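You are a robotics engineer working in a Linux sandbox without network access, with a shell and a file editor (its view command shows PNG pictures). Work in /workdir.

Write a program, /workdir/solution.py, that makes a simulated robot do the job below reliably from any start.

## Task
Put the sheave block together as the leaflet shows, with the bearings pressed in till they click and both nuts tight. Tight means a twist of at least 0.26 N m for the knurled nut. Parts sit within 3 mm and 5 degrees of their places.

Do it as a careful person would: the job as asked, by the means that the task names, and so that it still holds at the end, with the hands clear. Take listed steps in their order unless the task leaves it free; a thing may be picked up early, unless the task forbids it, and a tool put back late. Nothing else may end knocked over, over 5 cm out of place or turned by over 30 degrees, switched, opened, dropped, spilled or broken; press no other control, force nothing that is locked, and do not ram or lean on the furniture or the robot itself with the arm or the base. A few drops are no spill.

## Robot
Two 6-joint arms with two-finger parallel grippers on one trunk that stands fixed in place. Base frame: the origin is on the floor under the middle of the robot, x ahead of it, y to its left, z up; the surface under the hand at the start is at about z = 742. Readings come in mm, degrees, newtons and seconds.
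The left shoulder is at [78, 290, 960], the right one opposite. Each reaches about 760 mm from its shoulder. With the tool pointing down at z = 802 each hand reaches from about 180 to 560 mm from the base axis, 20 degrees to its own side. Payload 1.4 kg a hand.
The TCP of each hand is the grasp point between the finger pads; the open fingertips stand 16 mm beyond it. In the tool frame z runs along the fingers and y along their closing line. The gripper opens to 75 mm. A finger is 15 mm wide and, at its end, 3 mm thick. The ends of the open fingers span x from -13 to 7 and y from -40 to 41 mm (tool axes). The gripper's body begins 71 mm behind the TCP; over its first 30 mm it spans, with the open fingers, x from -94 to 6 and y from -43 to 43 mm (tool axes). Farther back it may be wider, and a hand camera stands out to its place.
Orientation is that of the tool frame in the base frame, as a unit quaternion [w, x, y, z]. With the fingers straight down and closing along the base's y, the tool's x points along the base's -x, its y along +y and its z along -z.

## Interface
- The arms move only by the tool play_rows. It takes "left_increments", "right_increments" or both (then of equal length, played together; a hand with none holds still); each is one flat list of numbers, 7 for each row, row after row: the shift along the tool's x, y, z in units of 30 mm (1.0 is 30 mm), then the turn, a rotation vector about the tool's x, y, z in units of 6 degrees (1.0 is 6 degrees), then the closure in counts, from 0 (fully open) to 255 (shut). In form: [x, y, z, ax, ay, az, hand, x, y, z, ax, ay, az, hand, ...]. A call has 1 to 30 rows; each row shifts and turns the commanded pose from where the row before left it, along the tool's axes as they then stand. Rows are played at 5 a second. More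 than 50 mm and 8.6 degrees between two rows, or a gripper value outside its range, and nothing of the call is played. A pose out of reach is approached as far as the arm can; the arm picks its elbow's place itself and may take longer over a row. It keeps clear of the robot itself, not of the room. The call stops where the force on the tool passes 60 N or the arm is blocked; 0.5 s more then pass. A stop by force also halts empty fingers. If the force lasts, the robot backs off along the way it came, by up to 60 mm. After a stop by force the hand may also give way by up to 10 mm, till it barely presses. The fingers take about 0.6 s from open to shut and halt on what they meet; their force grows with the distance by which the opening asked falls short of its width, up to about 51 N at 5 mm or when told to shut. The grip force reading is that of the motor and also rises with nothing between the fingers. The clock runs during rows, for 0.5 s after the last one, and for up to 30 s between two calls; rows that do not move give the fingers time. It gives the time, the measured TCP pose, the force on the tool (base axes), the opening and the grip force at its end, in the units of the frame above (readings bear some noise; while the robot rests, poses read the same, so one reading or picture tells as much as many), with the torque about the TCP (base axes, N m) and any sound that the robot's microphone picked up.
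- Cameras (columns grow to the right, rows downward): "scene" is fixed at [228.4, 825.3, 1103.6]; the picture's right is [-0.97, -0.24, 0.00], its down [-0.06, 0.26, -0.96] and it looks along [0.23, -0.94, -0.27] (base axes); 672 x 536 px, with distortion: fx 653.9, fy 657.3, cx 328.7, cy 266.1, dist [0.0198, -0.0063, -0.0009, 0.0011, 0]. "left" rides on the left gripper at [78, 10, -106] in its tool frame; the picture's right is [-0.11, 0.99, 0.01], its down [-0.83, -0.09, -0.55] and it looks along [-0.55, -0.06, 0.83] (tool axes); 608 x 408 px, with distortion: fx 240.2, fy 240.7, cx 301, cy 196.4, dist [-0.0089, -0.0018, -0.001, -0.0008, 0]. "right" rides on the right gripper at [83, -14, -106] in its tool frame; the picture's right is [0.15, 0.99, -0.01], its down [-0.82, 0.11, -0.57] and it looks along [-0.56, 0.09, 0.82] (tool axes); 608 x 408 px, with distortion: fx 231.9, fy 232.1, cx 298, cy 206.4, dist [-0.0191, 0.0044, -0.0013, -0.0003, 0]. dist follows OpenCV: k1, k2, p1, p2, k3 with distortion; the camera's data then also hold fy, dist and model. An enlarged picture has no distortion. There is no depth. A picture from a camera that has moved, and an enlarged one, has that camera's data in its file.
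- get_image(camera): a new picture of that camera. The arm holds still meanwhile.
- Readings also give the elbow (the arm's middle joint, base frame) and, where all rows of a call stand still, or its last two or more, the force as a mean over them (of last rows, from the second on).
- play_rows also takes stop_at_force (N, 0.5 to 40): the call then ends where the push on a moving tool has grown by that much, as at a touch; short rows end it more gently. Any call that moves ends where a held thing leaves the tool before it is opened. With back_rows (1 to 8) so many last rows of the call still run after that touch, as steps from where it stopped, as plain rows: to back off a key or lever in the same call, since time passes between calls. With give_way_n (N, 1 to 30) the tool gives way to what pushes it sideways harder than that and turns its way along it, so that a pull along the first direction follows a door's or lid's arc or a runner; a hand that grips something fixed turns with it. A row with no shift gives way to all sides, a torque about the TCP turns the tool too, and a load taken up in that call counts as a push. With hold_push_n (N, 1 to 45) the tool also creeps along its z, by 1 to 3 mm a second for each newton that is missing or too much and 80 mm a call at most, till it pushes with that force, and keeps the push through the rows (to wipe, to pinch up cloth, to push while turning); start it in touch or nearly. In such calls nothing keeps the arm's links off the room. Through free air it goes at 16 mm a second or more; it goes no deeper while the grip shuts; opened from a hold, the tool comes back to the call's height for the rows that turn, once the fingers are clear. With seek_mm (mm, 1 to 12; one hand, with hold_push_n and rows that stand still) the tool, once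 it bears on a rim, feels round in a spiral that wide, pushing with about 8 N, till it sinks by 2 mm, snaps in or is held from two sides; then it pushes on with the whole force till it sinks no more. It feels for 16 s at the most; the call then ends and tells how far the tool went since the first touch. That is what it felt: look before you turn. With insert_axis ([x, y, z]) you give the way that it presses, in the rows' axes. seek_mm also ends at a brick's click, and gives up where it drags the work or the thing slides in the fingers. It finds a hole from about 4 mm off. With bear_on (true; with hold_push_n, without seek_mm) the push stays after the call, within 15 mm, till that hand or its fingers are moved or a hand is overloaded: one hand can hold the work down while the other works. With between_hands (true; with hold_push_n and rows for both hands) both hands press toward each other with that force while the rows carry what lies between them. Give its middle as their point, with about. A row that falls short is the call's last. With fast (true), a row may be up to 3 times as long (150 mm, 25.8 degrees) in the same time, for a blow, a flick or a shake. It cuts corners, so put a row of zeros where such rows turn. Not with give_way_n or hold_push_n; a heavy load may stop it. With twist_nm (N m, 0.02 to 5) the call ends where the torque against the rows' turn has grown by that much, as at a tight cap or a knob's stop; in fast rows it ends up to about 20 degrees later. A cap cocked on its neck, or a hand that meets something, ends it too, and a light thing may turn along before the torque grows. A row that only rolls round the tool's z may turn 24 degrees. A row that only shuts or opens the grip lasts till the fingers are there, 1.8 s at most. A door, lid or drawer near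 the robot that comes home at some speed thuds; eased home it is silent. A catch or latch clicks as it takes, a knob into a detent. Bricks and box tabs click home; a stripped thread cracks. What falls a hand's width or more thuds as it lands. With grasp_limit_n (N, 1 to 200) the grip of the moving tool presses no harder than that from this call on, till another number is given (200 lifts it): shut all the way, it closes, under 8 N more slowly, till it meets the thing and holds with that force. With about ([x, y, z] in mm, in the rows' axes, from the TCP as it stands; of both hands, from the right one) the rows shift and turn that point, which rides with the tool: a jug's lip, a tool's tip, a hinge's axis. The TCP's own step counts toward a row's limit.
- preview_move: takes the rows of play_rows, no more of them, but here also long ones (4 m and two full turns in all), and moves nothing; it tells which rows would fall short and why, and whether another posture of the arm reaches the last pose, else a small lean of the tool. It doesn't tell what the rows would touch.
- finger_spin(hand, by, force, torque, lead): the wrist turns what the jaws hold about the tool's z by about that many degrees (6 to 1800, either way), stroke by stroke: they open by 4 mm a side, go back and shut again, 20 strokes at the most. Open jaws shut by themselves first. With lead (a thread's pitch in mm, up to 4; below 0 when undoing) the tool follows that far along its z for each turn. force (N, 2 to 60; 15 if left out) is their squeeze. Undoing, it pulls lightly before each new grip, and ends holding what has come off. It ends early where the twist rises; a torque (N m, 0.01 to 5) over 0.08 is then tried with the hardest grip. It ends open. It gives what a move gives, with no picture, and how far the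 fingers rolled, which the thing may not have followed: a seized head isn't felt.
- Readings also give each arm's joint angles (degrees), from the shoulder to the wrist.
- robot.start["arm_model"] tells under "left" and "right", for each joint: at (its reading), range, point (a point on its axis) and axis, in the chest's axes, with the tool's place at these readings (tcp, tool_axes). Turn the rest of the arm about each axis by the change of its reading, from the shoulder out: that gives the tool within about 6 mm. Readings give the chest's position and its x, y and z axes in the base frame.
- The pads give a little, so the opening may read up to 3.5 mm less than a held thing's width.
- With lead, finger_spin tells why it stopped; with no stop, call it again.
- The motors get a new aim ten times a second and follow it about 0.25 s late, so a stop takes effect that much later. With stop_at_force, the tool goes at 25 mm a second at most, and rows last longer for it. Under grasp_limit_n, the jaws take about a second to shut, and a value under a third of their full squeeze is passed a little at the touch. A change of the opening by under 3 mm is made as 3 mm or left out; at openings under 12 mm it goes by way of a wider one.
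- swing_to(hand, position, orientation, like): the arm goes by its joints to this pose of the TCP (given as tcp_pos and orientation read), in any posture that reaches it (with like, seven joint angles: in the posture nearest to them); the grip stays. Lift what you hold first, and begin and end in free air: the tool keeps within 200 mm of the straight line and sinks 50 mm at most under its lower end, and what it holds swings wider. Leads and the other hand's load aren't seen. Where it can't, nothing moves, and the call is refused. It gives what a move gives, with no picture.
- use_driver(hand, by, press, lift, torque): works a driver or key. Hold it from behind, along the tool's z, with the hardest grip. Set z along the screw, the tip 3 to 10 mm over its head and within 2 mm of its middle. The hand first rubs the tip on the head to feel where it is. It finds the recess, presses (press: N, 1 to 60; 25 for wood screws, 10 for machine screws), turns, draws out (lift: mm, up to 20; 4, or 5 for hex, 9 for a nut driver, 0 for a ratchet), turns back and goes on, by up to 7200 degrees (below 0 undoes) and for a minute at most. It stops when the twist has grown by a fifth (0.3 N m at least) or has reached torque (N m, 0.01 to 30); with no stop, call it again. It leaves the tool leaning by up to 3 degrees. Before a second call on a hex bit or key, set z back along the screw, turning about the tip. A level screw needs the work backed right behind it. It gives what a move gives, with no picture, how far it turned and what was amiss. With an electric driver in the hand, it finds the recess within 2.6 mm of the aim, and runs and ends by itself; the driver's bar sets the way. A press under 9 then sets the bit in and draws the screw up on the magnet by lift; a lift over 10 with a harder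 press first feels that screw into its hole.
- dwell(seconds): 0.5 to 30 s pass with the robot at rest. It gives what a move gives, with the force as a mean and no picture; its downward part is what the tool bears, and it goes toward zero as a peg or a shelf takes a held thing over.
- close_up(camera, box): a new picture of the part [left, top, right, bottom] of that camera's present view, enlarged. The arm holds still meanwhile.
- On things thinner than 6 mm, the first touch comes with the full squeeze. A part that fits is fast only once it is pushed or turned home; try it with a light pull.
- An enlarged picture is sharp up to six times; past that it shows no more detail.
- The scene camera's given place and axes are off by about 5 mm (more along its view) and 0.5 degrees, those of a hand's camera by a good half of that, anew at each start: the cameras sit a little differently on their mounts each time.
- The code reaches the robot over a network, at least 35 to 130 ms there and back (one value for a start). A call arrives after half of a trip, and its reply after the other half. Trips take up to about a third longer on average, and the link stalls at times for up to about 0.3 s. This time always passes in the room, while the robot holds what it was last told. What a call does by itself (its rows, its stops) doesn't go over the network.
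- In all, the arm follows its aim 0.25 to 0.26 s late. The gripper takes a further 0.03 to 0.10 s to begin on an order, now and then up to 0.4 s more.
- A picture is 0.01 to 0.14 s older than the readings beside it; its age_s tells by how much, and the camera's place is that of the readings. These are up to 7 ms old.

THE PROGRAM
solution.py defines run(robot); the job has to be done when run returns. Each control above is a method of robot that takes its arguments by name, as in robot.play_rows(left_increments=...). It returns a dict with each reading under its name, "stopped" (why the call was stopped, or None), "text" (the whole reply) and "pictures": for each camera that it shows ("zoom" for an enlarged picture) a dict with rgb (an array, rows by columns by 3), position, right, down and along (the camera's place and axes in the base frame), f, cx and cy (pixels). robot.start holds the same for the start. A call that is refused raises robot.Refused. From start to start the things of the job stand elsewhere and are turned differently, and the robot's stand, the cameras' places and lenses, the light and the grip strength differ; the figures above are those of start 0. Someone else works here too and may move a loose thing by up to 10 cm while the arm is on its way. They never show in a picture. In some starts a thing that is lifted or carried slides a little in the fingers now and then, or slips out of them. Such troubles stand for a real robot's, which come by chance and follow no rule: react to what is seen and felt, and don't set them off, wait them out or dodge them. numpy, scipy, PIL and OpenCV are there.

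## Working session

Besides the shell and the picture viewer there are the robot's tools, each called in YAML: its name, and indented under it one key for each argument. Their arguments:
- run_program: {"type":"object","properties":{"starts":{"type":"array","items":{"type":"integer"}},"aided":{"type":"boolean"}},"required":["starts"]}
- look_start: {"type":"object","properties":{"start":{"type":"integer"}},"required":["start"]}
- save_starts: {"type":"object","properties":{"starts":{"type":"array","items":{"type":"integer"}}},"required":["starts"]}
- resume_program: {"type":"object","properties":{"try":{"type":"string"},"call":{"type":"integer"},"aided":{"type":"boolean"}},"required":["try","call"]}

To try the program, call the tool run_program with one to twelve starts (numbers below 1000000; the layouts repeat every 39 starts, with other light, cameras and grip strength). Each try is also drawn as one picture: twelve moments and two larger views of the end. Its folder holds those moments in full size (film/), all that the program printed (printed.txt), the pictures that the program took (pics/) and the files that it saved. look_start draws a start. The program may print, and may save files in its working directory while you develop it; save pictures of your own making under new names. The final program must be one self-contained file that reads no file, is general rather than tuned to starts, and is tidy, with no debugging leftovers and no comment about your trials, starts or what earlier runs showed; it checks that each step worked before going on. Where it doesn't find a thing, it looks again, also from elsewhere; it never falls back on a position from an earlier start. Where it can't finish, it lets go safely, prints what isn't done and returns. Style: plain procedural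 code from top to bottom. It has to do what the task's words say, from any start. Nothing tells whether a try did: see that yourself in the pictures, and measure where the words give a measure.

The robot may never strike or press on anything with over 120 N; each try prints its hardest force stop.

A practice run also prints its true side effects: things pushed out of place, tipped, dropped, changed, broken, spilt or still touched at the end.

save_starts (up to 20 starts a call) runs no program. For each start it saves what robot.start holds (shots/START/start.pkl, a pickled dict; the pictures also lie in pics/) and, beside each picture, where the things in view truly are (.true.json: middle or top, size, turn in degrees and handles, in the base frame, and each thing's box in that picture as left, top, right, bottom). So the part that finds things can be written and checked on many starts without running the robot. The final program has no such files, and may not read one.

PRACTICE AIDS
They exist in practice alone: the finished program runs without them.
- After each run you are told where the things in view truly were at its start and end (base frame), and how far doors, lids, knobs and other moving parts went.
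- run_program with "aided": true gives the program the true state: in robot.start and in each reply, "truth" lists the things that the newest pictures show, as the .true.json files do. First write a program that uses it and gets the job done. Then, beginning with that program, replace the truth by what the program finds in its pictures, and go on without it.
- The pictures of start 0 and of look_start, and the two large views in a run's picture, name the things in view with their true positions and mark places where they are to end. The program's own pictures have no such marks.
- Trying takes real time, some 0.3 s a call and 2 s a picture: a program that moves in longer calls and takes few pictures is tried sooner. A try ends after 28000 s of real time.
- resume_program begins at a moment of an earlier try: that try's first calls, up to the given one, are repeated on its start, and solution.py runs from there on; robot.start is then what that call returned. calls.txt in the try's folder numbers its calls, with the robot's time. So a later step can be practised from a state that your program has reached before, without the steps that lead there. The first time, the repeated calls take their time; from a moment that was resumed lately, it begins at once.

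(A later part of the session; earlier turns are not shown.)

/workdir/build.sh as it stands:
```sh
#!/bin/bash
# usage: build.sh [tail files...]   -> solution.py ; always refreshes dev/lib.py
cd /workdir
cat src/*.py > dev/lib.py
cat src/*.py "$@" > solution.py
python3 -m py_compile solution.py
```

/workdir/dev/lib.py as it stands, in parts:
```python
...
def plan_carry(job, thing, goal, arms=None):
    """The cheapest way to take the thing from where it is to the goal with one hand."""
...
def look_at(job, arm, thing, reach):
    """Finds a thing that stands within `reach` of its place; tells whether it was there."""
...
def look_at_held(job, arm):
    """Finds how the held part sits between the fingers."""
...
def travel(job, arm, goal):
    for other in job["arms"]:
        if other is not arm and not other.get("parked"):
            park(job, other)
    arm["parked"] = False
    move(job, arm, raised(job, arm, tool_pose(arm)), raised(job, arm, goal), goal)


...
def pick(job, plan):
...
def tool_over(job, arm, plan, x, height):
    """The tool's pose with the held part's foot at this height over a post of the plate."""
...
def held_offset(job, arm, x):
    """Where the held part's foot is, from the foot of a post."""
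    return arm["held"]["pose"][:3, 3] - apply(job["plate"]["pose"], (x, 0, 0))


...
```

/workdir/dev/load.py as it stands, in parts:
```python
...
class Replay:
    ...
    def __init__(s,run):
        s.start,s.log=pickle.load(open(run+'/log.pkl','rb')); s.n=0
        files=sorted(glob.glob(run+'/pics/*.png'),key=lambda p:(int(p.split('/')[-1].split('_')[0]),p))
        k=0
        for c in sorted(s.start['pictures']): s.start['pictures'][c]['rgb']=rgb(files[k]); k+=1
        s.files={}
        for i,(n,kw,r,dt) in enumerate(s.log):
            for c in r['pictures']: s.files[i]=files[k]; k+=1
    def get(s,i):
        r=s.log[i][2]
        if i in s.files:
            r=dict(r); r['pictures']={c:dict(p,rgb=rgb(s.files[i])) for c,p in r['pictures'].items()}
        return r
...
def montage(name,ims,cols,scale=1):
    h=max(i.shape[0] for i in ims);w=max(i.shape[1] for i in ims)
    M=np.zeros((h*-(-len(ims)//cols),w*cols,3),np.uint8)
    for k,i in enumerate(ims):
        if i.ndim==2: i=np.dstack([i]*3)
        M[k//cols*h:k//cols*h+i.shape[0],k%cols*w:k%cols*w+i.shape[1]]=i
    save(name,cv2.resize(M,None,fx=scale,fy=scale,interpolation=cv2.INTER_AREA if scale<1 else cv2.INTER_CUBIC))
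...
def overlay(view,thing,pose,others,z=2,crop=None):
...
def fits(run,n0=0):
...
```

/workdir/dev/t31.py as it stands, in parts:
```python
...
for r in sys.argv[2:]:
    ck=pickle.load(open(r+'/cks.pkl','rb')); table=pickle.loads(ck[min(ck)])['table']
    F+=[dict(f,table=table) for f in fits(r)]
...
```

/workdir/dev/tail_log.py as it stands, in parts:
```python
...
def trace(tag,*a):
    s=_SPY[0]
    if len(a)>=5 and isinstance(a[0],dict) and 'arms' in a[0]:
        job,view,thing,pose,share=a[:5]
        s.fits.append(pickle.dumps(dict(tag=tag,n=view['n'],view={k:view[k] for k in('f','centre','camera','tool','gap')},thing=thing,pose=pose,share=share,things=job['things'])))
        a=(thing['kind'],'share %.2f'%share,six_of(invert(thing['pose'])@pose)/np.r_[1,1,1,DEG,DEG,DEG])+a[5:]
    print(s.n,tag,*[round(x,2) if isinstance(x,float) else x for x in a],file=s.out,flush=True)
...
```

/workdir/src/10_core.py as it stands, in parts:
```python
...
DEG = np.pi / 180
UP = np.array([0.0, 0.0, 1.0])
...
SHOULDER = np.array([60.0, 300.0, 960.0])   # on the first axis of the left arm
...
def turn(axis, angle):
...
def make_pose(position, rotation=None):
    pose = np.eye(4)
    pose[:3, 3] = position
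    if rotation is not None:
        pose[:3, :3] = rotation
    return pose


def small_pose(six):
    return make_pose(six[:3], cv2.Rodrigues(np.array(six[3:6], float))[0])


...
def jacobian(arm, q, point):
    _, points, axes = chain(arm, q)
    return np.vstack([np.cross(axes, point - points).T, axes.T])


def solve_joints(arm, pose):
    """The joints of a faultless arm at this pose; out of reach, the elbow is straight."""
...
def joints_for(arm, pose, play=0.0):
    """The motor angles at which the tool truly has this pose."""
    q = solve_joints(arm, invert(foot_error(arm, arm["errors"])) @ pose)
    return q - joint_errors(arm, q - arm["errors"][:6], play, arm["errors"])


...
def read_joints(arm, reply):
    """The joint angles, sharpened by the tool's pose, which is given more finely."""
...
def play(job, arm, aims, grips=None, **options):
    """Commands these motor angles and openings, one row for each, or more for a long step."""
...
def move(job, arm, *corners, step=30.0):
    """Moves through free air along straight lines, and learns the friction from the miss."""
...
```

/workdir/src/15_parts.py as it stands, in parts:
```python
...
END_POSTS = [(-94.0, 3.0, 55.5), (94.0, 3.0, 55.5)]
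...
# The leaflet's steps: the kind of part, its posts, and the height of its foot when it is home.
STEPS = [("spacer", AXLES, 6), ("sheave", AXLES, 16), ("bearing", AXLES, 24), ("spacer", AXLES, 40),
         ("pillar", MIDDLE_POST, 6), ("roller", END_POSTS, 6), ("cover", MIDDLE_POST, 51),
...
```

run_program:
  starts: [0,20,1]
  aided: true

```text
start 0: the program ran to its end; ended at 820 s after 530 calls; force stops 0; side effects: none; picture: runs/015_start0/film.png
truly, at the start (base frame, mm): pulley wall plate middle [467.0, -6.0, 778.0], turned -85.0 degrees; cover plate middle [352.0, -48.0, 756.0], turned -97.0 degrees; steel pillar middle [366.0, 241.0, 765.0], turned -61.0 degrees; brass spacer middle [543.0, 3.0, 747.0], turned 37.0 degrees; brass spacer middle [378.0, 120.0, 747.0], turned -159.0 degrees; pulley sheave middle [282.0, -273.0, 751.0], turned 160.0 degrees; keeper roller middle [299.0, 81.0, 764.0], turned -18.0 degrees; thick washer middle [515.0, 295.0, 759.0], turned -133.0 degrees; brass spacer middle [405.0, -195.0, 747.0], turned 60.0 degrees; brass spacer middle [389.0, 190.0, 747.0], turned -15.0 degrees; pulley sheave middle [499.0, -243.0, 751.0], turned 178.0 degrees; keeper roller middle [441.0, 140.0, 764.0], turned 18.0 degrees; thick washer middle [500.0, 233.0, 759.0], turned -120.0 degrees; flanged bearing middle [370.0, -381.0, 750.0], turned 72.0 degrees; knurled nut middle [516.0, -169.0, 749.0], turned 35.0 degrees; flanged bearing middle [449.0, -333.0, 750.0], turned 56.0 degrees
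truly, at the end (base frame, mm): pulley wall plate middle [467.0, -6.0, 778.0], turned -85.0 degrees; cover plate middle [467.0, -7.0, 795.0], turned -85.0 degrees; steel pillar middle [467.0, -6.0, 771.0], turned -88.0 degrees; brass spacer middle [472.0, -60.0, 788.0], turned 51.0 degrees; brass spacer middle [461.0, 47.0, 753.0], turned -162.0 degrees; pulley sheave middle [472.0, -60.0, 767.0], turned 169.0 degrees; keeper roller middle [476.0, -100.0, 770.0], turned -49.0 degrees; thick washer middle [472.0, -60.0, 799.0], turned -143.0 degrees; brass spacer middle [471.0, -60.0, 753.0], turned 58.0 degrees; brass spacer middle [461.0, 48.0, 788.0], turned -28.0 degrees; pulley sheave middle [462.0, 48.0, 767.0], turned -118.0 degrees; keeper roller middle [458.0, 87.0, 770.0], turned 13.0 degrees; thick washer middle [461.0, 48.0, 799.0], turned -115.0 degrees; flanged bearing middle [472.0, -60.0, 775.0], turned 105.0 degrees; knurled nut middle [516.0, -169.0, 749.0], turned 35.0 degrees; knurled nut middle [276.0, -36.0, 749.0], turned 1.0 degrees

start 20: the program ran to its end; ended at 311 s after 229 calls; force stops 0; side effects: tp bearing0 is still touched; picture: runs/015_start20/film.png
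truly, at the start (base frame, mm): pulley wall plate middle [502.0, -14.0, 780.0], turned -116.0 degrees; cover plate middle [337.0, -3.0, 758.0], turned -93.0 degrees; steel pillar middle [438.0, 168.0, 767.0], turned 53.0 degrees; brass spacer middle [412.0, 68.0, 749.0], turned 80.0 degrees; brass spacer middle [301.0, -285.0, 749.0], turned 82.0 degrees; pulley sheave middle [381.0, -224.0, 753.0], turned 62.0 degrees; keeper roller middle [382.0, 119.0, 766.0], turned 16.0 degrees; thick washer middle [529.0, 273.0, 761.0], turned 102.0 degrees; brass spacer middle [354.0, 255.0, 749.0], turned -50.0 degrees; brass spacer middle [363.0, 389.0, 749.0], turned -36.0 degrees; pulley sheave middle [440.0, -341.0, 753.0], turned -29.0 degrees; keeper roller middle [410.0, 261.0, 766.0], turned 25.0 degrees; thick washer middle [523.0, 218.0, 761.0], turned 95.0 degrees; flanged bearing middle [290.0, -143.0, 752.0], turned -126.0 degrees; knurled nut middle [439.0, -152.0, 751.0], turned -119.0 degrees; flanged bearing middle [354.0, -361.0, 752.0], turned 82.0 degrees
truly, at the end (base frame, mm): pulley wall plate middle [502.0, -14.0, 780.0], turned -116.0 degrees; cover plate middle [337.0, -3.0, 758.0], turned -93.0 degrees; steel pillar middle [438.0, 168.0, 767.0], turned 53.0 degrees; brass spacer middle [525.0, 34.0, 755.0], turned 84.0 degrees; brass spacer middle [301.0, -285.0, 749.0], turned 82.0 degrees; pulley sheave middle [478.0, -63.0, 769.0], turned 79.0 degrees; keeper roller middle [382.0, 119.0, 766.0], turned 16.0 degrees; thick washer middle [529.0, 273.0, 761.0], turned 102.0 degrees; brass spacer middle [354.0, 255.0, 749.0], turned -50.0 degrees; pulley sheave middle [526.0, 34.0, 769.0], turned 14.0 degrees; keeper roller middle [410.0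, 261.0, 766.0], turned 25.0 degrees; thick washer middle [523.0, 218.0, 761.0], turned 95.0 degrees; flanged bearing middle [526.0, 34.0, 777.0], turned -98.0 degrees; knurled nut middle [439.0, -152.0, 751.0], turned -119.0 degrees; flanged bearing middle [354.0, -361.0, 752.0], turned 82.0 degrees; knurled nut middle [344.0, 200.0, 751.0], turned -72.0 degrees
Traceback (most recent call last):
  File "solution.py", line 1124, in main
    press_home(job,thing); height_over_seat(job,[a for a in job['arms'] if not a['parked']][0],thing)
    ~~~~~~~~~~^^^^^^^^^^^
  File "solution.py", line 1009, in press_home
    play(job, arm, [arm["aim"] + k * step for k in (1, 2, 3)])
    ~~~~^^^^^^^^^^^^^^^^^^^^^^^^^^^^^^^^^^^^^^^^^^^^^^^^^^^^^^
  File "solution.py", line 285, in play
    raise Trouble(f"the {arm['name']} arm stopped: {reply['stopped'] or 'out of reach'}")
<run_path>.Trouble: the left arm stopped: stopped in row 3 (left hand): the arm was blocked; the commanded pose is now the measured one

start 1: the program ran to its end; ended at 692 s after 456 calls; force stops 0; side effects: tp cover is still touched; picture: runs/015_start1/film.png
truly, at the start (base frame, mm): pulley wall plate middle [471.0, 54.0, 768.0], turned -92.0 degrees; cover plate middle [383.0, -41.0, 745.0], turned -89.0 degrees; steel pillar middle [556.0, 23.0, 754.0], turned 23.0 degrees; brass spacer middle [518.0, -138.0, 736.0], turned 149.0 degrees; brass spacer middle [410.0, -246.0, 736.0], turned -10.0 degrees; pulley sheave middle [327.0, -182.0, 740.0], turned -86.0 degrees; keeper roller middle [471.0, 356.0, 762.0], turned -97.0 degrees; thick washer middle [476.0, 314.0, 749.0], turned 82.0 degrees; brass spacer middle [363.0, 218.0, 736.0], turned 138.0 degrees; brass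 spacer middle [365.0, -354.0, 736.0], turned 11.0 degrees; pulley sheave middle [435.0, -182.0, 740.0], turned -167.0 degrees; keeper roller middle [339.0, 118.0, 754.0], turned -83.0 degrees; thick washer middle [487.0, 262.0, 749.0], turned -118.0 degrees; flanged bearing middle [391.0, 285.0, 739.0], turned -177.0 degrees; knurled nut middle [495.0, -243.0, 738.0], turned -82.0 degrees; flanged bearing middle [321.0, 282.0, 739.0], turned -92.0 degrees
truly, at the end (base frame, mm): pulley wall plate middle [471.0, 54.0, 768.0], turned -92.0 degrees; cover plate middle [474.0, 49.0, 806.0], turned -92.0 degrees; steel pillar middle [471.0, 54.0, 760.0], turned 21.0 degrees; brass spacer middle [469.0, 0.0, 742.0], turned 165.0 degrees; brass spacer middle [474.0, 108.0, 777.0], turned 24.0 degrees; pulley sheave middle [474.0, 108.0, 756.0], turned -79.0 degrees; keeper roller middle [475.0, 148.0, 760.0], turned -126.0 degrees; thick washer middle [476.0, 314.0, 749.0], turned 82.0 degrees; brass spacer middle [473.0, 107.0, 742.0], turned 144.0 degrees; brass spacer middle [470.0, 0.0, 777.0], turned 58.0 degrees; pulley sheave middle [469.0, 0.0, 756.0], turned -131.0 degrees; keeper roller middle [467.0, -40.0, 760.0], turned -106.0 degrees; thick washer middle [487.0, 262.0, 749.0], turned -118.0 degrees; flanged bearing middle [474.0, 108.0, 764.0], turned 162.0 degrees; knurled nut middle [495.0, -243.0, 738.0], turned -82.0 degrees; flanged bearing middle [469.0, 0.0, 764.0], turned -125.0 degrees
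Traceback (most recent call last):
  File "solution.py", line 1066, in run
    try: main(robot,restore(robot,*RESUME) if RESUME else None)
         ~~~~^^^^^^^^^^^^^^^^^^^^^^^^^^^^^^^^^^^^^^^^^^^^^^^^^^
  File "solution.py", line 1120, in main
    thread_on(job,plan,post,seat+{'bearing':7,'washer':4}.get(kind,1))
    ~~~~~~~~~^^^^^^^^^^^^^^^^^^^^^^^^^^^^^^^^^^^^^^^^^^^^^^^^^^^^^^^^^
  File "solution.py", line 959, in thread_on
    raise Trouble(f"the {arm['held']['kind']} does not go onto its post")
<run_path>.Trouble: the cover does not go onto its post
```

```bash
cd /workdir && grep -v -E 'seed|look |held |at grip|shut|^ ' runs/015_start0/dev.txt | cut -c1-130 | awk '{if($2=="feel"){c++; last=$0; next} if(c){print "   feel x" c, last; c=0} print}' | grep -v CHECK; grep -A16 'press' runs/015_start20/dev.txt | cut -c1-150
```

```text
96 plan left 1.9 [ 14.   -30.12 -32.63]
108 down [ 0.18 -0.49 -8.92] [-0.5  -0.01  1.9 ]
109 lower 44.0 [ 0.55 -0.74 54.78] [2.29 1.12 8.  ]
   feel x8 117 feel 11.85 7.0 [ 0.3   1.57 41.6 ] [-1.56 -0.17  0.3 ]
118 lower 7 [-0.33 -0.01  7.73] [1.14 0.49 1.7 ]
122 seat spacer share 0.94 [ 0.41 -0.26 -0.51 -0.27  0.5  -0.  ]
122 plan right 2.11 [14.   16.48 14.99]
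135 down [-0.1   0.65 -8.92] [0.43 0.43 1.5 ]
136 lower 44.0 [-0.02  0.37 54.13] [ 4.59 -0.46  7.5 ]
   feel x3 139 feel 8.1 -1.57 [ 0.77  0.04 42.06] [-0.78 -0.36  1.1 ]
140 lower 7 [-0.44  0.41  8.38] [-2.49 -0.55  1.4 ]
144 seat spacer share 0.90 [-0.12  0.   -1.16 -0.21 -0.05 -0.  ]
144 plan right 0.53 [20.    6.79 70.79]
156 down [-0.92  0.8  -1.33] [ 5.54 -0.17  7.  ]
   feel x1 157 feel 5.88 -1.27 [ 0.29 -0.43 61.06] [-2.08  0.13  0.4 ]
158 lower 44.0 [-0.45 -0.3  42.94] [ 1.43 -0.41  1.8 ]
159 lower 17 [-0.46 -0.62 17.12] [-1.28  0.8   1.2 ]
163 seat sheave share 0.69 [ 0.76 -0.52 -0.08 -0.11 -0.02 -0.  ]
163 plan right 1.67 [ 7. 51. 60.]
175 down [ -0.32   0.79 -10.6 ] [ 0.27 -0.31  1.7 ]
176 lower 44.0 [-0.2   0.32 55.16] [-1.93  0.4   6.8 ]
   feel x12 188 feel -16.07 -3.89 [-0.92 -0.7  55.02] [7.03 0.42 5.2 ]
192 seat sheave share 0.73 [ 0.38 -0.32  0.75 -0.29 -0.08  0.  ]
192 plan right 5.0 [20.   -5.51 40.66]
204 down [ 1.99  1.96 -0.01] [3.27 0.61 5.9 ]
   feel x8 212 feel -1.07 -1.73 [-0.87 -0.1  62.59] [-1.83 -1.06  1.3 ]
213 lower 44.0 [-0.38 -0.72 46.48] [-1.14 -0.05  1.9 ]
214 lower 31 [-0.11 -0.9  34.75] [-0.56 -0.09  0.7 ]
218 seat bearing share 0.84 [ 0.14 -0.12  2.45  0.14  0.04 -0.  ]
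223 press left 14.0 12.8 [ 2.07  0.66 14.81]
224   [ 1.64 -0.15 13.72] [-1.12 -0.48  9.8 ] [-0.39  2.76  1.89 -0.1   0.55  0.62]
225   [ 1.17 -0.03 12.71] [ 0.17  0.11 14.7 ] [-0.35  4.62  2.89  0.5   0.41  0.61]
226 TEXT [('heard', 'snap')]
226   [ 0.45 -0.32 11.28] [ 1.78  0.19 19.2 ] [-0.32  6.58  3.62  1.33  0.41  0.49]
227   [-1.1  -0.29  9.51] [-2.94 -0.22 25.  ] [-0.43  8.48  4.4   1.95  0.51  0.56]
228   [-4.86 -0.14  3.31] [-0.41  0.45 29.1 ] [-0.34  9.7   5.37  2.25  0.42  0.45]
229   [-5.35 -0.71  2.2 ] [ 1.73  0.63 34.  ] [-0.27 11.54  6.32  2.67  0.48  0.48]
230   [-6.24 -0.56  1.13] [-3.21  0.2  39.7 ] [-0.34 13.18  7.66  2.58  0.47  0.5 ]
231   [-6.47 -0.46  0.01] [-1.14 -0.25 46.5 ] [-0.44 15.02  8.59  2.98  0.51  0.49]
232   [-7.57 -0.86 -1.16] [-4.89 -0.15 51.1 ] [-0.24 16.83  9.56  3.15  0.51  0.44]
236 seat bearing share 0.83 [-0.02  0.03  1.38  0.08 -0.   -0.  ]
236 plan right 5.06 [ 14.   -15.59  14.93]
249 down [-0.32  0.13 -8.25] [-0.12  0.7   0.3 ]
250 lower 44.0 [ 0.4  -0.09 54.4 ] [ 3.7  -0.68  7.9 ]
   feel x12 262 feel 15.94 -2.97 [ 1.05 -0.56 45.8 ] [-5.32  0.16  2.3 ]
263 lower 31 [ 0.81 -0.16 45.  ] [-4.07  0.33  5.9 ]
   feel x12 275 feel 13.51 -2.96 [ 1.31 -0.12 45.16] [-4.74  0.18  6.6 ]
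279 seat bearing share 0.83 [0.11 0.02 2.21 0.19 0.08 0.  ]
283 press right 14.0 12.4 [-0.91 -0.2  14.55]
284   [-1.57  0.01 13.21] [-6.53  0.25  9.  ] [-0.23  3.97 -0.13  0.52  0.51 -0.39]
285   [-1.6  -0.14 12.19] [ 2.01 -0.91 15.  ] [-0.11  5.82  0.83  1.18  0.33 -0.29]
286   [-2.31 -0.46 10.84] [-1.4  -0.24 19.7 ] [-0.1   7.61  1.86  1.66  0.29 -0.32]
287   [-4.95 -0.68  8.27] [-0.76  0.08 24.2 ] [-0.04  9.31  2.75  1.91  0.04 -0.34]
288 TEXT [('heard', 'snap')]
288   [-7.35 -0.88  2.18] [ 2.61  1.16 29.1 ] [-0.08 10.46  3.8   2.29  0.03 -0.27]
289   [-7.83 -0.75  1.04] [ 0.14  0.04 34.2 ] [-0.11 12.24  4.79  2.57 -0.1  -0.21]
290   [-8.36 -0.7  -0.32] [ 3.82  0.25 40.6 ] [-0.12 13.99  5.78  2.84 -0.24 -0.22]
291   [-8.91 -0.91 -1.51] [-3.82  0.56 46.1 ] [-0.09 15.77  6.74  3.08 -0.31 -0.2 ]
292   [-9.72 -0.87 -2.73] [-0.55  0.66 50.4 ] [-0.09 17.55  7.7   3.25 -0.46 -0.2 ]
296 seat bearing share 0.84 [ 0.02  0.13  1.31  0.08  0.07 -0.  ]
296 plan left 2.91 [ 14.   -19.07 -32.63]
309 down [-0.24 -0.22 -8.94] [0.5  1.65 1.2 ]
310 lower 44.0 [-0.12 -0.09 54.41] [0.93 0.59 6.1 ]
   feel x2 312 feel -4.87 -0.16 [-0.3  -0.17 43.02] [-4.2   0.64 -0.5 ]
313 lower 41 [-0.01 -0.36 42.73] [-7.92 -0.02 -0.1 ]
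317 seat spacer share 0.92 [ 0.25 -0.23  0.56 -0.14  0.11  0.  ]
317 plan right 4.61 [26.   31.74 45.  ]
332 down [-0.09  0.91 -5.47] [0.01 0.36 2.1 ]
333 lower 44.0 [ 0.35  0.82 46.84] [-1.19  0.23  2.1 ]
334 lower 41 [ 0.16  0.83 43.24] [ 0.06 -0.78  1.  ]
338 seat spacer share 0.88 [ 0.12  0.34  0.88 -0.18  0.05  0.  ]
338 plan left 2.11 [ 14.   -11.65 -37.44]
351 down [ 1.5  -0.25  0.35] [ 5.17 -0.83  5.8 ]
   feel x6 357 feel 4.19 0.72 [ 0.16  0.65 42.16] [ 5.78 -0.02  0.2 ]
358 lower 7 [-0.01  0.77  6.99] [0.98 0.37 1.1 ]
362 seat pillar share 0.84 [ 0.19  0.06  0.53 -0.03  0.08 -0.  ]
362 plan left 2.65 [ 14.   -23.43 -28.55]
375 down [ 1.94  1.54 -1.15] [2.23 0.7  8.1 ]
   feel x12 387 feel 4.81 -7.0 [ 3.   -0.09 54.31] [ 0.9 -0.2  7.2]
391 down [ 3.33  1.54 -1.02] [2.7  2.07 7.5 ]
   feel x12 403 feel -0.84 -7.0 [ 3.24 -0.35 53.82] [-2.14  1.    6.2 ]
407 down [ 2.26  1.44 -1.17] [3.28 0.49 7.6 ]
   feel x12 419 feel 3.76 -6.99 [ 3.07 -0.31 53.68] [-1.59  0.85  6.2 ]
423 down [  0.15  -0.31 -13.2 ] [-0.66 -0.13  1.7 ]
424 lower 7 [ 1.01 -0.14  6.1 ] [0.01 1.14 1.6 ]
428 seat roller share 0.90 [ 0.33  0.06 -0.17 -0.39 -0.    0.  ]
428 plan right 2.6 [14.   57.75 25.44]
443 down [ 1.05  0.96 -1.34] [3.86 0.07 6.  ]
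   feel x4 447 feel 5.96 -5.19 [ 0.84 -1.02 47.06] [-2.59  1.31  1.3 ]
448 lower 7 [ 0.1  -0.69  7.27] [-2.74  0.12  0.6 ]
452 seat roller share 0.88 [ 0.05  0.06 -0.13 -0.19  0.18 -0.  ]
452 plan left 1.57 [ 14.   -97.24 -85.13]
466 down [-1.35  1.57 14.73] [-0.18 -0.26 12.4 ]
   feel x12 478 feel -18.0 -2.68 [-0.4  -0.69 54.15] [-2.58 -0.1   4.5 ]
482 down [ 0.08 -0.18 -5.14] [4.21 1.08 5.2 ]
483 lower 52 [ 0.72  0.06 50.96] [-7.7  -0.48 -1.  ]
487 seat cover share 0.95 [ 0.02  0.56  0.12 -0.15 -0.23  0.02]
487 plan left 0.99 [14.   -9.19 -2.55]
499 down [ 0.75 -1.37 -0.94] [ 3.54 -0.19  6.3 ]
   feel x8 507 feel 2.37 7.0 [-0.43  1.46 61.04] [-1.99  0.15  2.5 ]
508 lower 59 [-0.76  1.53 60.07] [ 4.21 -1.56  3.9 ]
512 seat washer share 0.96 [-0.22 -0.05 -0.19  0.08  0.07  0.  ]
512 plan left 1.89 [ 26.    -1.2  -11.72]
525 down [ 2.3   1.14 -6.54] [ 0.57 -0.57  1.1 ]
526 lower 59 [ 2.69  0.89 61.23] [-2.69 -0.43  2.  ]
530 seat washer share 0.94 [ 0.41  0.07 -0.11 -0.02  0.14  0.  ]
220 press left 20.0 12.2 [ 1.87  0.16 15.47]
221   [ 1.64 -0.16 14.43] [ 1.21 -0.12  8.5 ] [ 0.2   3.35  1.44  0.64 -0.42 -0.28]
222   [ 1.   -0.02 12.88] [ 0.56 -0.38 13.3 ] [ 0.16  5.49  2.37  1.92 -0.38 -0.27]
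223   [ 0.25  0.17 11.38] [ 1.11  0.28 20.5 ] [ 0.04  7.58  3.42  3.05 -0.25 -0.18]
224   [-2.25  0.15  8.1 ] [-4.58  0.19 25.7 ] [ 0.03  9.63  4.16  4.15 -0.12 -0.2 ]
225   [-5.43  0.32  1.9 ] [ 0.8   0.22 28.7 ] [ 0.03 11.14  5.29  4.93 -0.1  -0.24]
226 TEXT [('heard', 'snap')]
226   [-6.5   0.55 -0.38] [-3.08 -1.04 35.6 ] [ 0.04 13.06  6.41  5.73 -0.1  -0.21]
227   [-7.61  0.4  -1.88] [-4.85  0.26 41.2 ] [ 0.14 15.13  7.39  6.52 -0.07 -0.29]
228 TEXT [('stopped', 'stopped in row 3 (left hand): the arm was blocked; the commanded pose is now the measured one'), ('stops so far', 1), ('stopped
229 TEXT [('stops so far', 1)]
229 EXC Traceback (most recent call last):
  File "solution.py", line 1066, in run
    try: main(robot,restore(robot,*RESUME) if RESUME else None)
         ~~~~^^^^^^^^^^^^^^^^^^^^^^^^^^^^^^^^^^^^^^^^^^^^^^^^^^
  File "solution.py", line 1124, in main
    press_home(job,thing); height_over_seat(job,[a for a in job['arms'] if not a['parked']][0],thing)
    ~~~~~~~~~~^^^^^^^^^^^
  File "solution.py", line 1009, in press_home
    play(job, arm, [arm["aim"] + k * step for k in (1, 2, 3)])
    ~~~~^^^^^^^^^^^^^^^^^^^^^^^^^^^^^^^^^^^^^^^^^^^^^^^^^^^^^^
  File "solution.py", line 285, in play
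    raise Trouble(f"the {arm['name']} arm stopped: {reply['stopped'] or 'out of reach'}")
<run_path>.Trouble: the left arm stopped: stopped in row 3 (left hand): the arm was blocked; the commanded pose is now the measured one
```

```bash
cd /workdir && awk '$1>=373 && $1<=403' runs/015_start0/dev.txt | cut -c1-120;  awk '$1>=202 && $1<=212 || $1>=455 && $1<=468' runs/015_start0/dev.txt | cut -c1-120; grep -A32 'CHECKPOINT cover' runs/015_start1/dev.txt | cut -c1-120
cat > dev/show.py <<'E'
from load import *
import sys
ims=[]
for a in sys.argv[1:]:
    r,ns=a.split(':'); ns=list(map(int,ns.split(','))); run=glob.glob('runs/'+r.replace('_','_start'))[0]
    ck=pickle.load(open(run+'/log.pkl','rb')); n0=ck[0].get('n0',0)
    for f in fits(run,n0):
        if f['n'] in ns: ims.append(overlay(f['view'],f['thing'],f['pose'],f['things'],1))
montage('a',ims,2)
E
python3 dev/show.py 015_0:218,236,464,465
```

```text
373 look plate share 0.74 [ 0.37 -0.47  0.12  0.05 -0.02 -0.12]
374 held roller share 0.95 [-0.09  0.03  0.12 -0.02 -0.1   0.  ]
375 down [ 1.94  1.54 -1.15] [2.23 0.7  8.1 ]
376 feel -7.16 -1.81 [ 1.81  1.29 53.69] [-0.94 -0.16  6.2 ]
377 feel 2.84 -3.74 [ 2.18  1.21 53.75] [-0.6  0.7  5.1]
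378 feel -11.97 -5.56 [ 1.78  0.34 54.06] [ 1.98 -0.31  5.6 ]
379 feel 3.66 -6.07 [ 2.63  0.64 54.04] [ 4.48 -0.33  7.3 ]
380 feel -16.75 -7.0 [ 1.59  0.55 53.86] [ 0.96 -0.74  5.3 ]
381 feel 4.03 -7.0 [ 2.79  0.25 53.83] [0.  0.  5.1]
382 feel -18.0 -5.43 [ 1.37  0.34 53.76] [-3.55  0.49  3.5 ]
383 feel 4.24 -3.98 [ 2.55  0.35 53.89] [-0.68  0.43  7.2 ]
384 feel -18.0 -2.55 [ 2.1   0.36 53.87] [0.96 0.74 5.4 ]
385 feel 4.69 -5.03 [ 2.87  0.34 53.98] [ 2.31 -1.15  7.1 ]
386 feel -18.0 -7.0 [ 2.08  0.03 54.04] [2.85 0.39 5.7 ]
387 feel 4.81 -7.0 [ 3.   -0.09 54.31] [ 0.9 -0.2  7.2]
389 look plate share 0.71 [-0.18  0.29  0.27  0.04 -0.01  0.03]
390 held roller share 0.92 [-0.17 -0.04  0.07 -0.04  0.15  0.  ]
391 down [ 3.33  1.54 -1.02] [2.7  2.07 7.5 ]
392 feel -8.53 -1.5 [ 3.11  0.74 54.14] [5.03 0.79 7.7 ]
393 feel 1.47 -2.61 [ 3.54  0.62 54.06] [-0.03 -0.36  6.1 ]
394 feel -14.64 -3.54 [ 2.93  0.48 53.76] [-0.04 -0.14  5.8 ]
395 feel 0.93 -4.26 [ 3.47  0.31 53.7 ] [-2.47  0.14  6.4 ]
396 feel -18.0 -4.73 [ 2.74  0.24 53.77] [0.79 0.43 4.3 ]
397 feel 0.45 -5.09 [ 3.44  0.18 53.77] [-5.8   0.84  4.6 ]
398 feel -18.0 -3.42 [ 2.54  0.19 53.67] [0.49 1.4  3.5 ]
399 feel 0.01 -1.76 [ 3.51  0.43 54.05] [0.18 1.35 4.4 ]
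400 feel -18.0 -0.46 [ 2.67  0.35 53.98] [ 1.17 -0.05  3.  ]
401 feel -0.5 -2.94 [ 3.34  0.25 54.01] [0.43 0.46 6.4 ]
402 feel -18.0 -5.27 [ 2.7  -0.05 53.88] [1.62 0.99 5.  ]
403 feel -0.84 -7.0 [ 3.24 -0.35 53.82] [-2.14  1.    6.2 ]
202 look plate share 0.73 [-1.02 -0.88 -0.41 -0.32 -0.07  0.11]
203 held bearing share 0.83 [ 0.05  0.   -0.02  0.04 -0.05  0.  ]
204 down [ 1.99  1.96 -0.01] [3.27 0.61 5.9 ]
205 feel -7.16 -2.67 [ 1.85  1.43 72.06] [3.64 0.56 5.7 ]
206 feel 2.84 -4.83 [ 2.99  0.84 71.92] [-2.21  1.11  3.4 ]
207 feel -12.01 -6.08 [ 2.68  0.28 71.95] [5.79 0.3  5.2 ]
208 feel 2.86 -6.5 [ 4.87 -0.12 72.44] [1.9  0.22 5.  ]
209 feel -17.69 -6.32 [ 4.11 -0.28 72.18] [5.69 0.65 4.3 ]
210 feel 0.99 -5.9 [ 5.05 -0.06 72.22] [3.69 0.   5.2 ]
211 feel -18.0 -3.86 [ 1.84 -0.12 71.67] [0.04 0.36 5.2 ]
212 feel -1.07 -1.73 [-0.87 -0.1  62.59] [-1.83 -1.06  1.3 ]
455 look cover share 0.90 [-0.34 -0.21  0.15  0.01 -0.16 -0.09]
457 look cover share 0.95 [-0.04  0.07 -0.03  0.01 -0.08  0.03]
458 at grip [-0.9   1.57 -1.4 ]
459 at grip [-1.1   0.16  0.23]
460 shut 33.8 25.1
462 held cover share 0.88 [ 0.94  0.14  0.31 -0.   -0.2   0.02]
464 look plate share 0.94 [-0.51  0.48 -0.1   0.01 -0.06  0.06]
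465 held cover share 0.90 [ 0.    0.03  0.54 -0.02 -1.07  0.2 ]
466 down [-1.35  1.57 14.73] [-0.18 -0.26 12.4 ]
467 feel 6.36 -2.35 [-0.98  1.16 70.13] [-6.7   1.14  9.8 ]
468 feel -3.64 -4.09 [-1.12  0.86 70.58] [ 2.31  0.77 11.2 ]
380 CHECKPOINT cover t=547 real=752
380 plan left 1.59 [ 14.   -88.35 -91.95]
383 look cover share 0.91 [-0.68  0.01  0.    0.01 -0.01 -0.16]
385 look cover share 0.93 [-1.16  1.52 -0.1   0.02 -0.08  0.29]
386 at grip [2.65 0.7  1.08]
387 at grip [-0.14 -1.63 -2.  ]
388 at grip [-0.27 -1.41 -0.99]
389 shut 33.8 21.1
391 held cover share 0.87 [ 0.79  0.09  0.19  0.   -0.15 -0.07]
393 look plate share 0.92 [-0.83  0.92 -0.14 -0.   -0.04 -0.03]
394 held cover share 0.91 [ 0.16 -0.02  0.32  0.01 -0.12 -0.09]
395 down [ 0.38 -3.71 14.52] [ 2.71 -0.83 13.  ]
396 feel -5.43 5.55 [ 0.27 -2.94 69.79] [-2.95 -2.64 10.6 ]
397 feel 4.57 7.0 [ 3.26 -1.9  70.17] [-3.74 -1.36 11.9 ]
398 feel -8.7 7.0 [ 2.87 -1.88 70.18] [-1.91 -0.71 10.4 ]
399 feel 4.31 7.0 [ 4.52 -1.4  70.04] [-2.88 -0.48 13.  ]
400 feel -14.57 7.0 [ 3.57 -1.38 69.97] [-1.11 -1.63  9.8 ]
401 feel 2.78 7.0 [ 4.38 -1.28 70.01] [-4.26 -2.04 11.  ]
402 feel -18.0 7.0 [ 3.   -1.55 70.03] [-4.21 -1.18  9.1 ]
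403 feel 1.4 7.0 [ 4.65 -1.27 70.22] [-1.03 -2.52 13.8 ]
404 feel -18.0 7.0 [ 4.03 -1.25 70.02] [ 1.32 -0.24 10.5 ]
405 feel -0.25 6.92 [ 4.65 -1.21 69.95] [-0.03 -2.25 12.4 ]
406 feel -18.0 6.79 [ 3.52 -1.37 69.93] [-2.4  -1.25  8.7 ]
407 feel -1.9 6.89 [ 4.91 -0.91 70.06] [-5.62 -1.94 10.9 ]
409 look plate share 0.91 [-0.52 -0.13  0.02 -0.01 -0.06  0.04]
410 held cover share 0.91 [-0.07  0.07  0.14  0.01  0.45  0.04]
411 down [-0.41 -2.87 14.43] [ 0.84 -1.01 13.4 ]
412 feel 5.39 4.31 [ 3.37 -1.86 70.06] [-4.18 -1.02 11.4 ]
413 feel -4.61 7.0 [ 3.1  -1.6  70.18] [-1.37 -0.25 11.8 ]
414 feel 5.01 7.0 [ 3.13 -1.62 69.86] [-6.68 -0.56 12.2 ]
415 feel -10.71 7.0 [ 2.91 -1.55 70.18] [-0.66 -1.81  9.8 ]
416 feel 4.88 7.0 [ 3.28 -1.57 69.97] [-10.19  -1.52  10.8 ]
417 feel -16.62 7.0 [ 2.61 -1.49 70.21] [ 1.61 -2.06 10.2 ]
```

View /workdir/v/a.png

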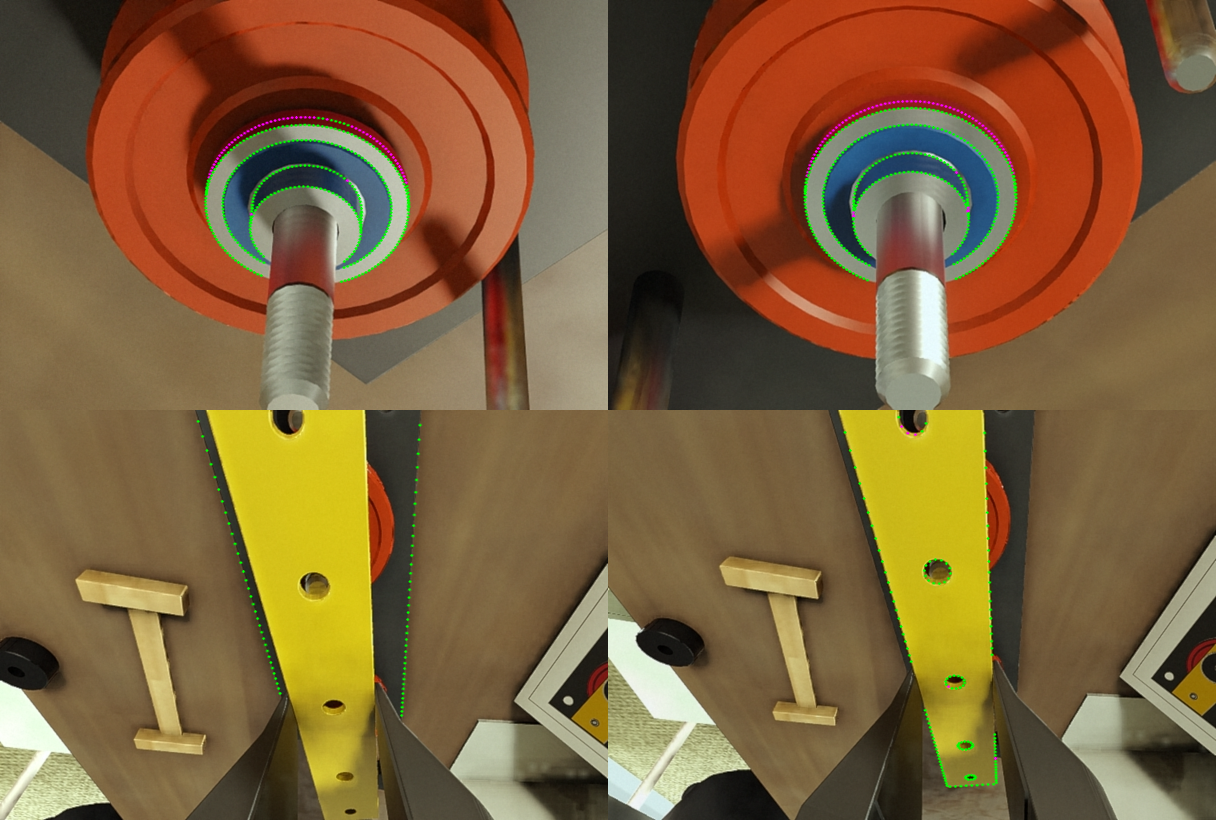

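```bash
cd /workdir && sed -i 's/("bearing", AXLES, 24), ("spacer", AXLES, 40)/("bearing", AXLES, 25), ("spacer", AXLES, 41)/' src/15_parts.py && cat > dev/mkresume.py <<'E'
import pickle,sys,zlib,base64
run,n='runs/'+sys.argv[1].replace('_','_start'),int(sys.argv[2])
b=pickle.load(open(run+'/cks.pkl','rb'))[n]
open('dev/tail_resume.py','w').write('RESUME=(%r,%d)\n'%(base64.b64encode(zlib.compress(b)),n))
E
sed -i 's/job\[.robot.\]=robot; robot.n=n/job["robot"]=robot; robot.n=n; robot.start["n0"]=n/' dev/tail_log.py
cat > dev/tail_x3.py <<'E'
def main(robot,job):
    post=END_POSTS[0]; x,_,top=post
    goal=job['plate']['pose']@make_pose((x,0,6))
    plan=min((plan_carry(job,t,goal) for t in job['things'] if t['kind']=='roller' and 'seat' not in t),key=lambda p:p['cost'])
    arm=plan['arm']; pick(job,plan)
    travel(job,arm,tool_over(job,arm,plan,x,top+10))
    frame=turn('z',-arm['q'][0])
    rng=np.random.default_rng(0)
    for step,side,wig in [(3,0,0),(3,.5,0),(1.5,.5,0),(5,.5,0),(1,.5,5)]:
        move(job,arm,tool_over(job,arm,plan,x,top+12),step=6)
        look_at(job,arm,job['plate'],5); look_at_held(job,arm)
        q=lambda h: joints_for(arm,tool_over(job,arm,plan,x,top+h))
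        way=np.where(q(0)-q(10)>-.02*DEG,1.,-1.)
        aim=lambda h: joints_for(arm,tool_over(job,arm,plan,x,top+h),way)+way*arm['lag']-arm['droop']
        levers=(frame@jacobian(arm,arm['q'],arm['held']['pose'][:3,3])[:3])[[0,1],[3,4]]
        trace('MODE',step,side,wig,(q(0)-q(10))/DEG)
        out=[]
        for k in range(10):
            up=aim(9)-2*way*arm['lag']*(abs(q(0)-q(10))>.1*DEG)
            back=aim(9)-way*(2*arm['lag']+side*DEG) if side else up
            rows=[up,up,back,back,aim(8),aim(6)]+[aim(h)+np.r_[0,0,0,wig*(1+.1*i)*(1,1,-1,-1)[i%4]/levers[0],0,0] for i,h in enumerate(np.arange(5,-5,-step))]+[aim(-7),aim(-10)]
            play(job,arm,rows)
            out.append(frame@held_offset(job,arm,x)-top*UP)
        trace('R\n',np.array(out).T)
E
python3 dev/mkresume.py 015_0 362; ./build.sh dev/tail_log.py dev/tail_resume.py dev/tail_x3.py
```

```text
(no output)
```

resume_program:
  try: "015_start0"
  call: 362

```text
start 0: the program ran to its end; ended at 727 s after 76 calls; force stops 0; side effects: tp roller1 is still touched; picture: runs/016_start0/film.png
truly, at the start (base frame, mm): pulley wall plate middle [467.0, -6.0, 778.0], turned -85.0 degrees; cover plate middle [352.0, -48.0, 756.0], turned -97.0 degrees; steel pillar middle [366.0, 241.0, 765.0], turned -61.0 degrees; brass spacer middle [543.0, 3.0, 747.0], turned 37.0 degrees; brass spacer middle [378.0, 120.0, 747.0], turned -159.0 degrees; pulley sheave middle [282.0, -273.0, 751.0], turned 160.0 degrees; keeper roller middle [299.0, 81.0, 764.0], turned -18.0 degrees; thick washer middle [515.0, 295.0, 759.0], turned -133.0 degrees; brass spacer middle [405.0, -195.0, 747.0], turned 60.0 degrees; brass spacer middle [389.0, 190.0, 747.0], turned -15.0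 degrees; pulley sheave middle [499.0, -243.0, 751.0], turned 178.0 degrees; keeper roller middle [441.0, 140.0, 764.0], turned 18.0 degrees; thick washer middle [500.0, 233.0, 759.0], turned -120.0 degrees; flanged bearing middle [370.0, -381.0, 750.0], turned 72.0 degrees; knurled nut middle [516.0, -169.0, 749.0], turned 35.0 degrees; flanged bearing middle [449.0, -333.0, 750.0], turned 56.0 degrees
truly, at the end (base frame, mm): pulley wall plate middle [467.0, -6.0, 778.0], turned -85.0 degrees; cover plate middle [352.0, -48.0, 756.0], turned -97.0 degrees; steel pillar middle [467.0, -6.0, 771.0], turned -88.0 degrees; brass spacer middle [472.0, -60.0, 788.0], turned 50.0 degrees; brass spacer middle [462.0, 47.0, 753.0], turned -162.0 degrees; pulley sheave middle [472.0, -60.0, 767.0], turned 169.0 degrees; keeper roller middle [299.0, 81.0, 764.0], turned -18.0 degrees; thick washer middle [515.0, 295.0, 759.0], turned -133.0 degrees; brass spacer middle [471.0, -60.0, 753.0], turned 58.0 degrees; brass spacer middle [461.0, 48.0, 788.0], turned -28.0 degrees; pulley sheave middle [462.0, 48.0, 767.0], turned -118.0 degrees; keeper roller middle [457.0, 92.0, 820.0], turned 13.0 degrees; thick washer middle [500.0, 233.0, 759.0], turned -120.0 degrees; flanged bearing middle [472.0, -60.0, 775.0], turned 104.0 degrees; knurled nut middle [516.0, -169.0, 749.0], turned 35.0 degrees; flanged bearing middle [462.0, 48.0, 775.0], turned 103.0 degrees
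```

```bash
cd /workdir && ls runs | tail -2; grep -A4 MODE runs/016*/dev.txt
```

```text
015_start20
016_start0
376 MODE 3 0 0 [-0.01  0.63  1.28 -1.91  0.    0.01]
386 R
 [[ 0.82  0.04 -0.78  0.1   1.25 -1.55 -2.62 -0.46 -2.73 -1.23]
 [ 2.17  2.28  2.61  2.59  2.48  2.52  2.41  2.48  2.67  2.55]
 [-1.37 -1.25 -1.76 -1.45 -1.19 -1.4  -1.8  -2.01 -2.2  -1.93]]
--
389 MODE 3 0.5 0 [-0.01  0.63  1.28 -1.91  0.    0.01]
399 R
 [[ 0.27 -2.61 -2.54 -3.02 -3.53 -3.62 -3.68 -3.69 -4.57 -3.1 ]
 [ 0.06 -0.25 -0.33 -0.3  -0.09 -0.4   0.16 -0.78 -0.91 -1.15]
 [-1.74 -2.13 -2.21 -2.17 -1.89 -2.21 -1.84 -1.67 -2.29 -1.5 ]]
--
402 MODE 1.5 0.5 0 [-0.01  0.63  1.28 -1.91  0.    0.01]
412 R
 [[-2.59 -5.12 -3.8  -4.12 -5.35 -5.14 -4.65 -5.31 -6.49 -6.74]
 [-1.77 -2.09 -1.36 -0.6  -0.82 -0.89 -0.63 -0.54  0.24  0.56]
 [-2.06 -2.43 -1.85 -2.01 -2.2  -2.   -2.49 -2.21 -2.17 -2.17]]
--
415 MODE 5 0.5 0 [-0.01  0.63  1.28 -1.91  0.    0.01]
425 R
 [[-7.   -7.14 -7.11 -5.84 -6.65 -7.52 -7.97 -9.   -7.16 -7.17]
 [ 0.22  0.27  0.51  0.45  0.24 -0.32  0.26  0.22 -0.42  0.47]
 [-1.8  -1.68 -1.77 -1.45 -2.05 -2.44 -2.31 -7.52 -2.29 -2.24]]
--
428 MODE 1 0.5 5 [-0.02  0.63  1.29 -1.92  0.    0.01]
438 R
 [[-2.19  0.54 -0.19 -2.13 -1.59 -1.57 -1.96 -3.48 -2.14 -1.91]
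 [ 1.11  1.32  1.5   2.2   1.81  1.92  3.04  2.88  2.97  3.22]
 [-2.7  -2.2  -2.19 -2.48 -2.31 -2.64 -1.82 -2.35 -2.39 -2.05]]
```

```bash
cd /workdir && cat > dev/t32.py <<'E'
from load import *
def go(runs,name,dec):
    pose=None; out=[]
    for run,upto in runs:
        st,log=pickle.load(open(run+'/log.pkl','rb'))
        arm=dict(name=name,side=1 if name=='left' else -1); arm['base']=SHOULDER*[1,arm['side'],1]
        for i,(n,kw,r,dt) in enumerate(log[:upto]):
            if n=='swing_to' and kw['hand']==name:
                w,x,y,z=kw['orientation']; pose=make_pose(kw['position'],Rotation.from_quat([x,y,z,w]).as_matrix())
            elif n=='play_rows' and name+'_increments' in kw:
                for row in np.round(np.reshape(kw[name+'_increments'],(-1,7)),dec): pose=pose@small_pose(np.r_[row[:3]*30,row[3:6]*6*DEG])
                out.append((read_joints(arm,r)-solve_joints(arm,pose))/DEG)
    return np.array(out)
for dec in (9,4,3,2):
    o=go([('runs/015_start0',362),('runs/016_start0',999)],'left',dec)
    print(dec); 
    for k in range(5): print('  ',o[-55+11*k+1:][:10].mean(0),o[-55+11*k+1:][:10].std(0))
o=go([('runs/015_start0',362),('runs/016_start0',999)],'left',9)
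print(o[-55:-22].T)
E
python3 dev/t32.py
```

```text
9
   [-0.06 -1.21 -1.49  1.91 -0.06 -0.15] [0.07 0.2  0.36 0.27 0.07 0.16]
   [-0.49 -1.77 -0.48  1.39 -0.27 -0.16] [0.06 0.29 0.49 0.31 0.06 0.09]
   [-0.35 -2.24  0.38  0.96 -0.4  -0.28] [0.13 0.23 0.38 0.23 0.15 0.12]
   [-0.29 -2.59  1.08  0.75 -0.41 -0.49] [0.1  0.18 0.43 0.37 0.12 0.12]
   [ 0.02 -2.7   1.32 -0.58 -0.35 -0.51] [0.09 0.11 0.2  0.24 0.05 0.09]
4
   [-0.05 -1.23 -1.45  1.87 -0.08 -0.16] [0.07 0.2  0.37 0.28 0.07 0.16]
   [-0.48 -1.8  -0.42  1.34 -0.29 -0.17] [0.06 0.28 0.5  0.31 0.06 0.09]
   [-0.33 -2.26  0.43  0.91 -0.42 -0.29] [0.13 0.23 0.38 0.23 0.15 0.12]
   [-0.28 -2.61  1.13  0.7  -0.43 -0.5 ] [0.1  0.18 0.43 0.37 0.12 0.12]
   [ 0.03 -2.72  1.36 -0.64 -0.36 -0.52] [0.09 0.11 0.2  0.24 0.05 0.09]
3
   [-0.1  -1.28 -1.34  1.8   0.09 -0.16] [0.05 0.19 0.41 0.31 0.07 0.14]
   [-0.52 -1.87 -0.08  1.05 -0.11 -0.16] [0.07 0.3  0.57 0.35 0.06 0.1 ]
   [-0.42 -2.27  0.81  0.5  -0.24 -0.2 ] [0.12 0.21 0.35 0.23 0.15 0.11]
   [-0.38 -2.48  1.36  0.29 -0.28 -0.37] [0.1  0.18 0.41 0.37 0.13 0.12]
   [-0.07 -2.55  1.65 -1.14 -0.26 -0.42] [0.09 0.11 0.2  0.21 0.06 0.1 ]
2
   [-0.66 -0.9  -2.92  2.39  0.23  0.52] [0.18 0.22 0.65 0.48 0.09 0.28]
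   [-1.76 -0.57 -4.71  3.78  0.3   1.35] [0.3  0.19 0.51 0.47 0.14 0.34]
   [-2.45 -1.25 -4.55  4.14  0.63  2.28] [0.14 0.44 0.54 0.23 0.16 0.22]
   [-3.04 -1.35 -4.38  4.49  1.18  2.95] [0.15 0.32 0.4  0.31 0.16 0.2 ]
   [-3.05 -0.36 -5.61  3.41  1.29  3.43] [0.04 0.39 0.53 0.2  0.11 0.08]
[[ 0.36 -0.04 -0.03 -0.    0.02 -0.01  0.01 -0.09 -0.19 -0.1  -0.14  0.11 -0.48 -0.45 -0.51 -0.47 -0.45 -0.42 -0.45 -0.59 -0.52 -0.61 -0.46 -0.59 -0.45 -0.29 -0.47
  -0.36 -0.39 -0.32 -0.25 -0.11 -0.26]
 [ 0.7  -0.99 -1.01 -1.19 -1.12 -0.98 -1.09 -1.31 -1.46 -1.45 -1.51  1.03 -1.3  -1.55 -1.72 -1.63 -1.68 -1.73 -2.1  -1.92 -2.39 -1.74  0.05 -1.75 -2.37 -2.23 -2.26
  -2.16 -1.99 -2.31 -2.16 -2.54 -2.59]
 [-1.16 -1.86 -1.87 -1.52 -1.68 -1.91 -1.75 -1.36 -1.02 -1.   -0.95  0.57 -1.29 -0.87 -0.54 -0.67 -0.69 -0.54  0.03 -0.26  0.63 -0.55  2.27 -0.44  0.62  0.32  0.38
   0.28 -0.02  0.55  0.27  0.84  0.93]
 [ 0.61  1.97  2.14  1.94  1.93  1.94  2.34  2.16  1.39  1.82  1.49 -0.44  1.51  1.67  1.34  1.57  1.7   1.56  1.06  1.35  0.64  1.51 -1.53  1.26  0.74  0.81  0.8
   1.13  1.39  0.72  1.13  0.83  0.8 ]
 [ 0.19 -0.19 -0.09 -0.03 -0.08 -0.12 -0.11 -0.1   0.03  0.03  0.03  0.43 -0.26 -0.3  -0.28 -0.26 -0.21 -0.36 -0.17 -0.22 -0.37 -0.28  0.38 -0.13 -0.45 -0.63 -0.23
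  -0.36 -0.44 -0.36 -0.43 -0.62 -0.37]
 [-0.28 -0.54 -0.22 -0.19 -0.14 -0.18 -0.18 -0.14  0.06 -0.04  0.03  0.14 -0.29 -0.02 -0.21 -0.11 -0.13 -0.13 -0.25 -0.11 -0.26 -0.05  0.64 -0.13 -0.19 -0.35 -0.19
  -0.16 -0.37 -0.31 -0.21 -0.54 -0.39]]
```

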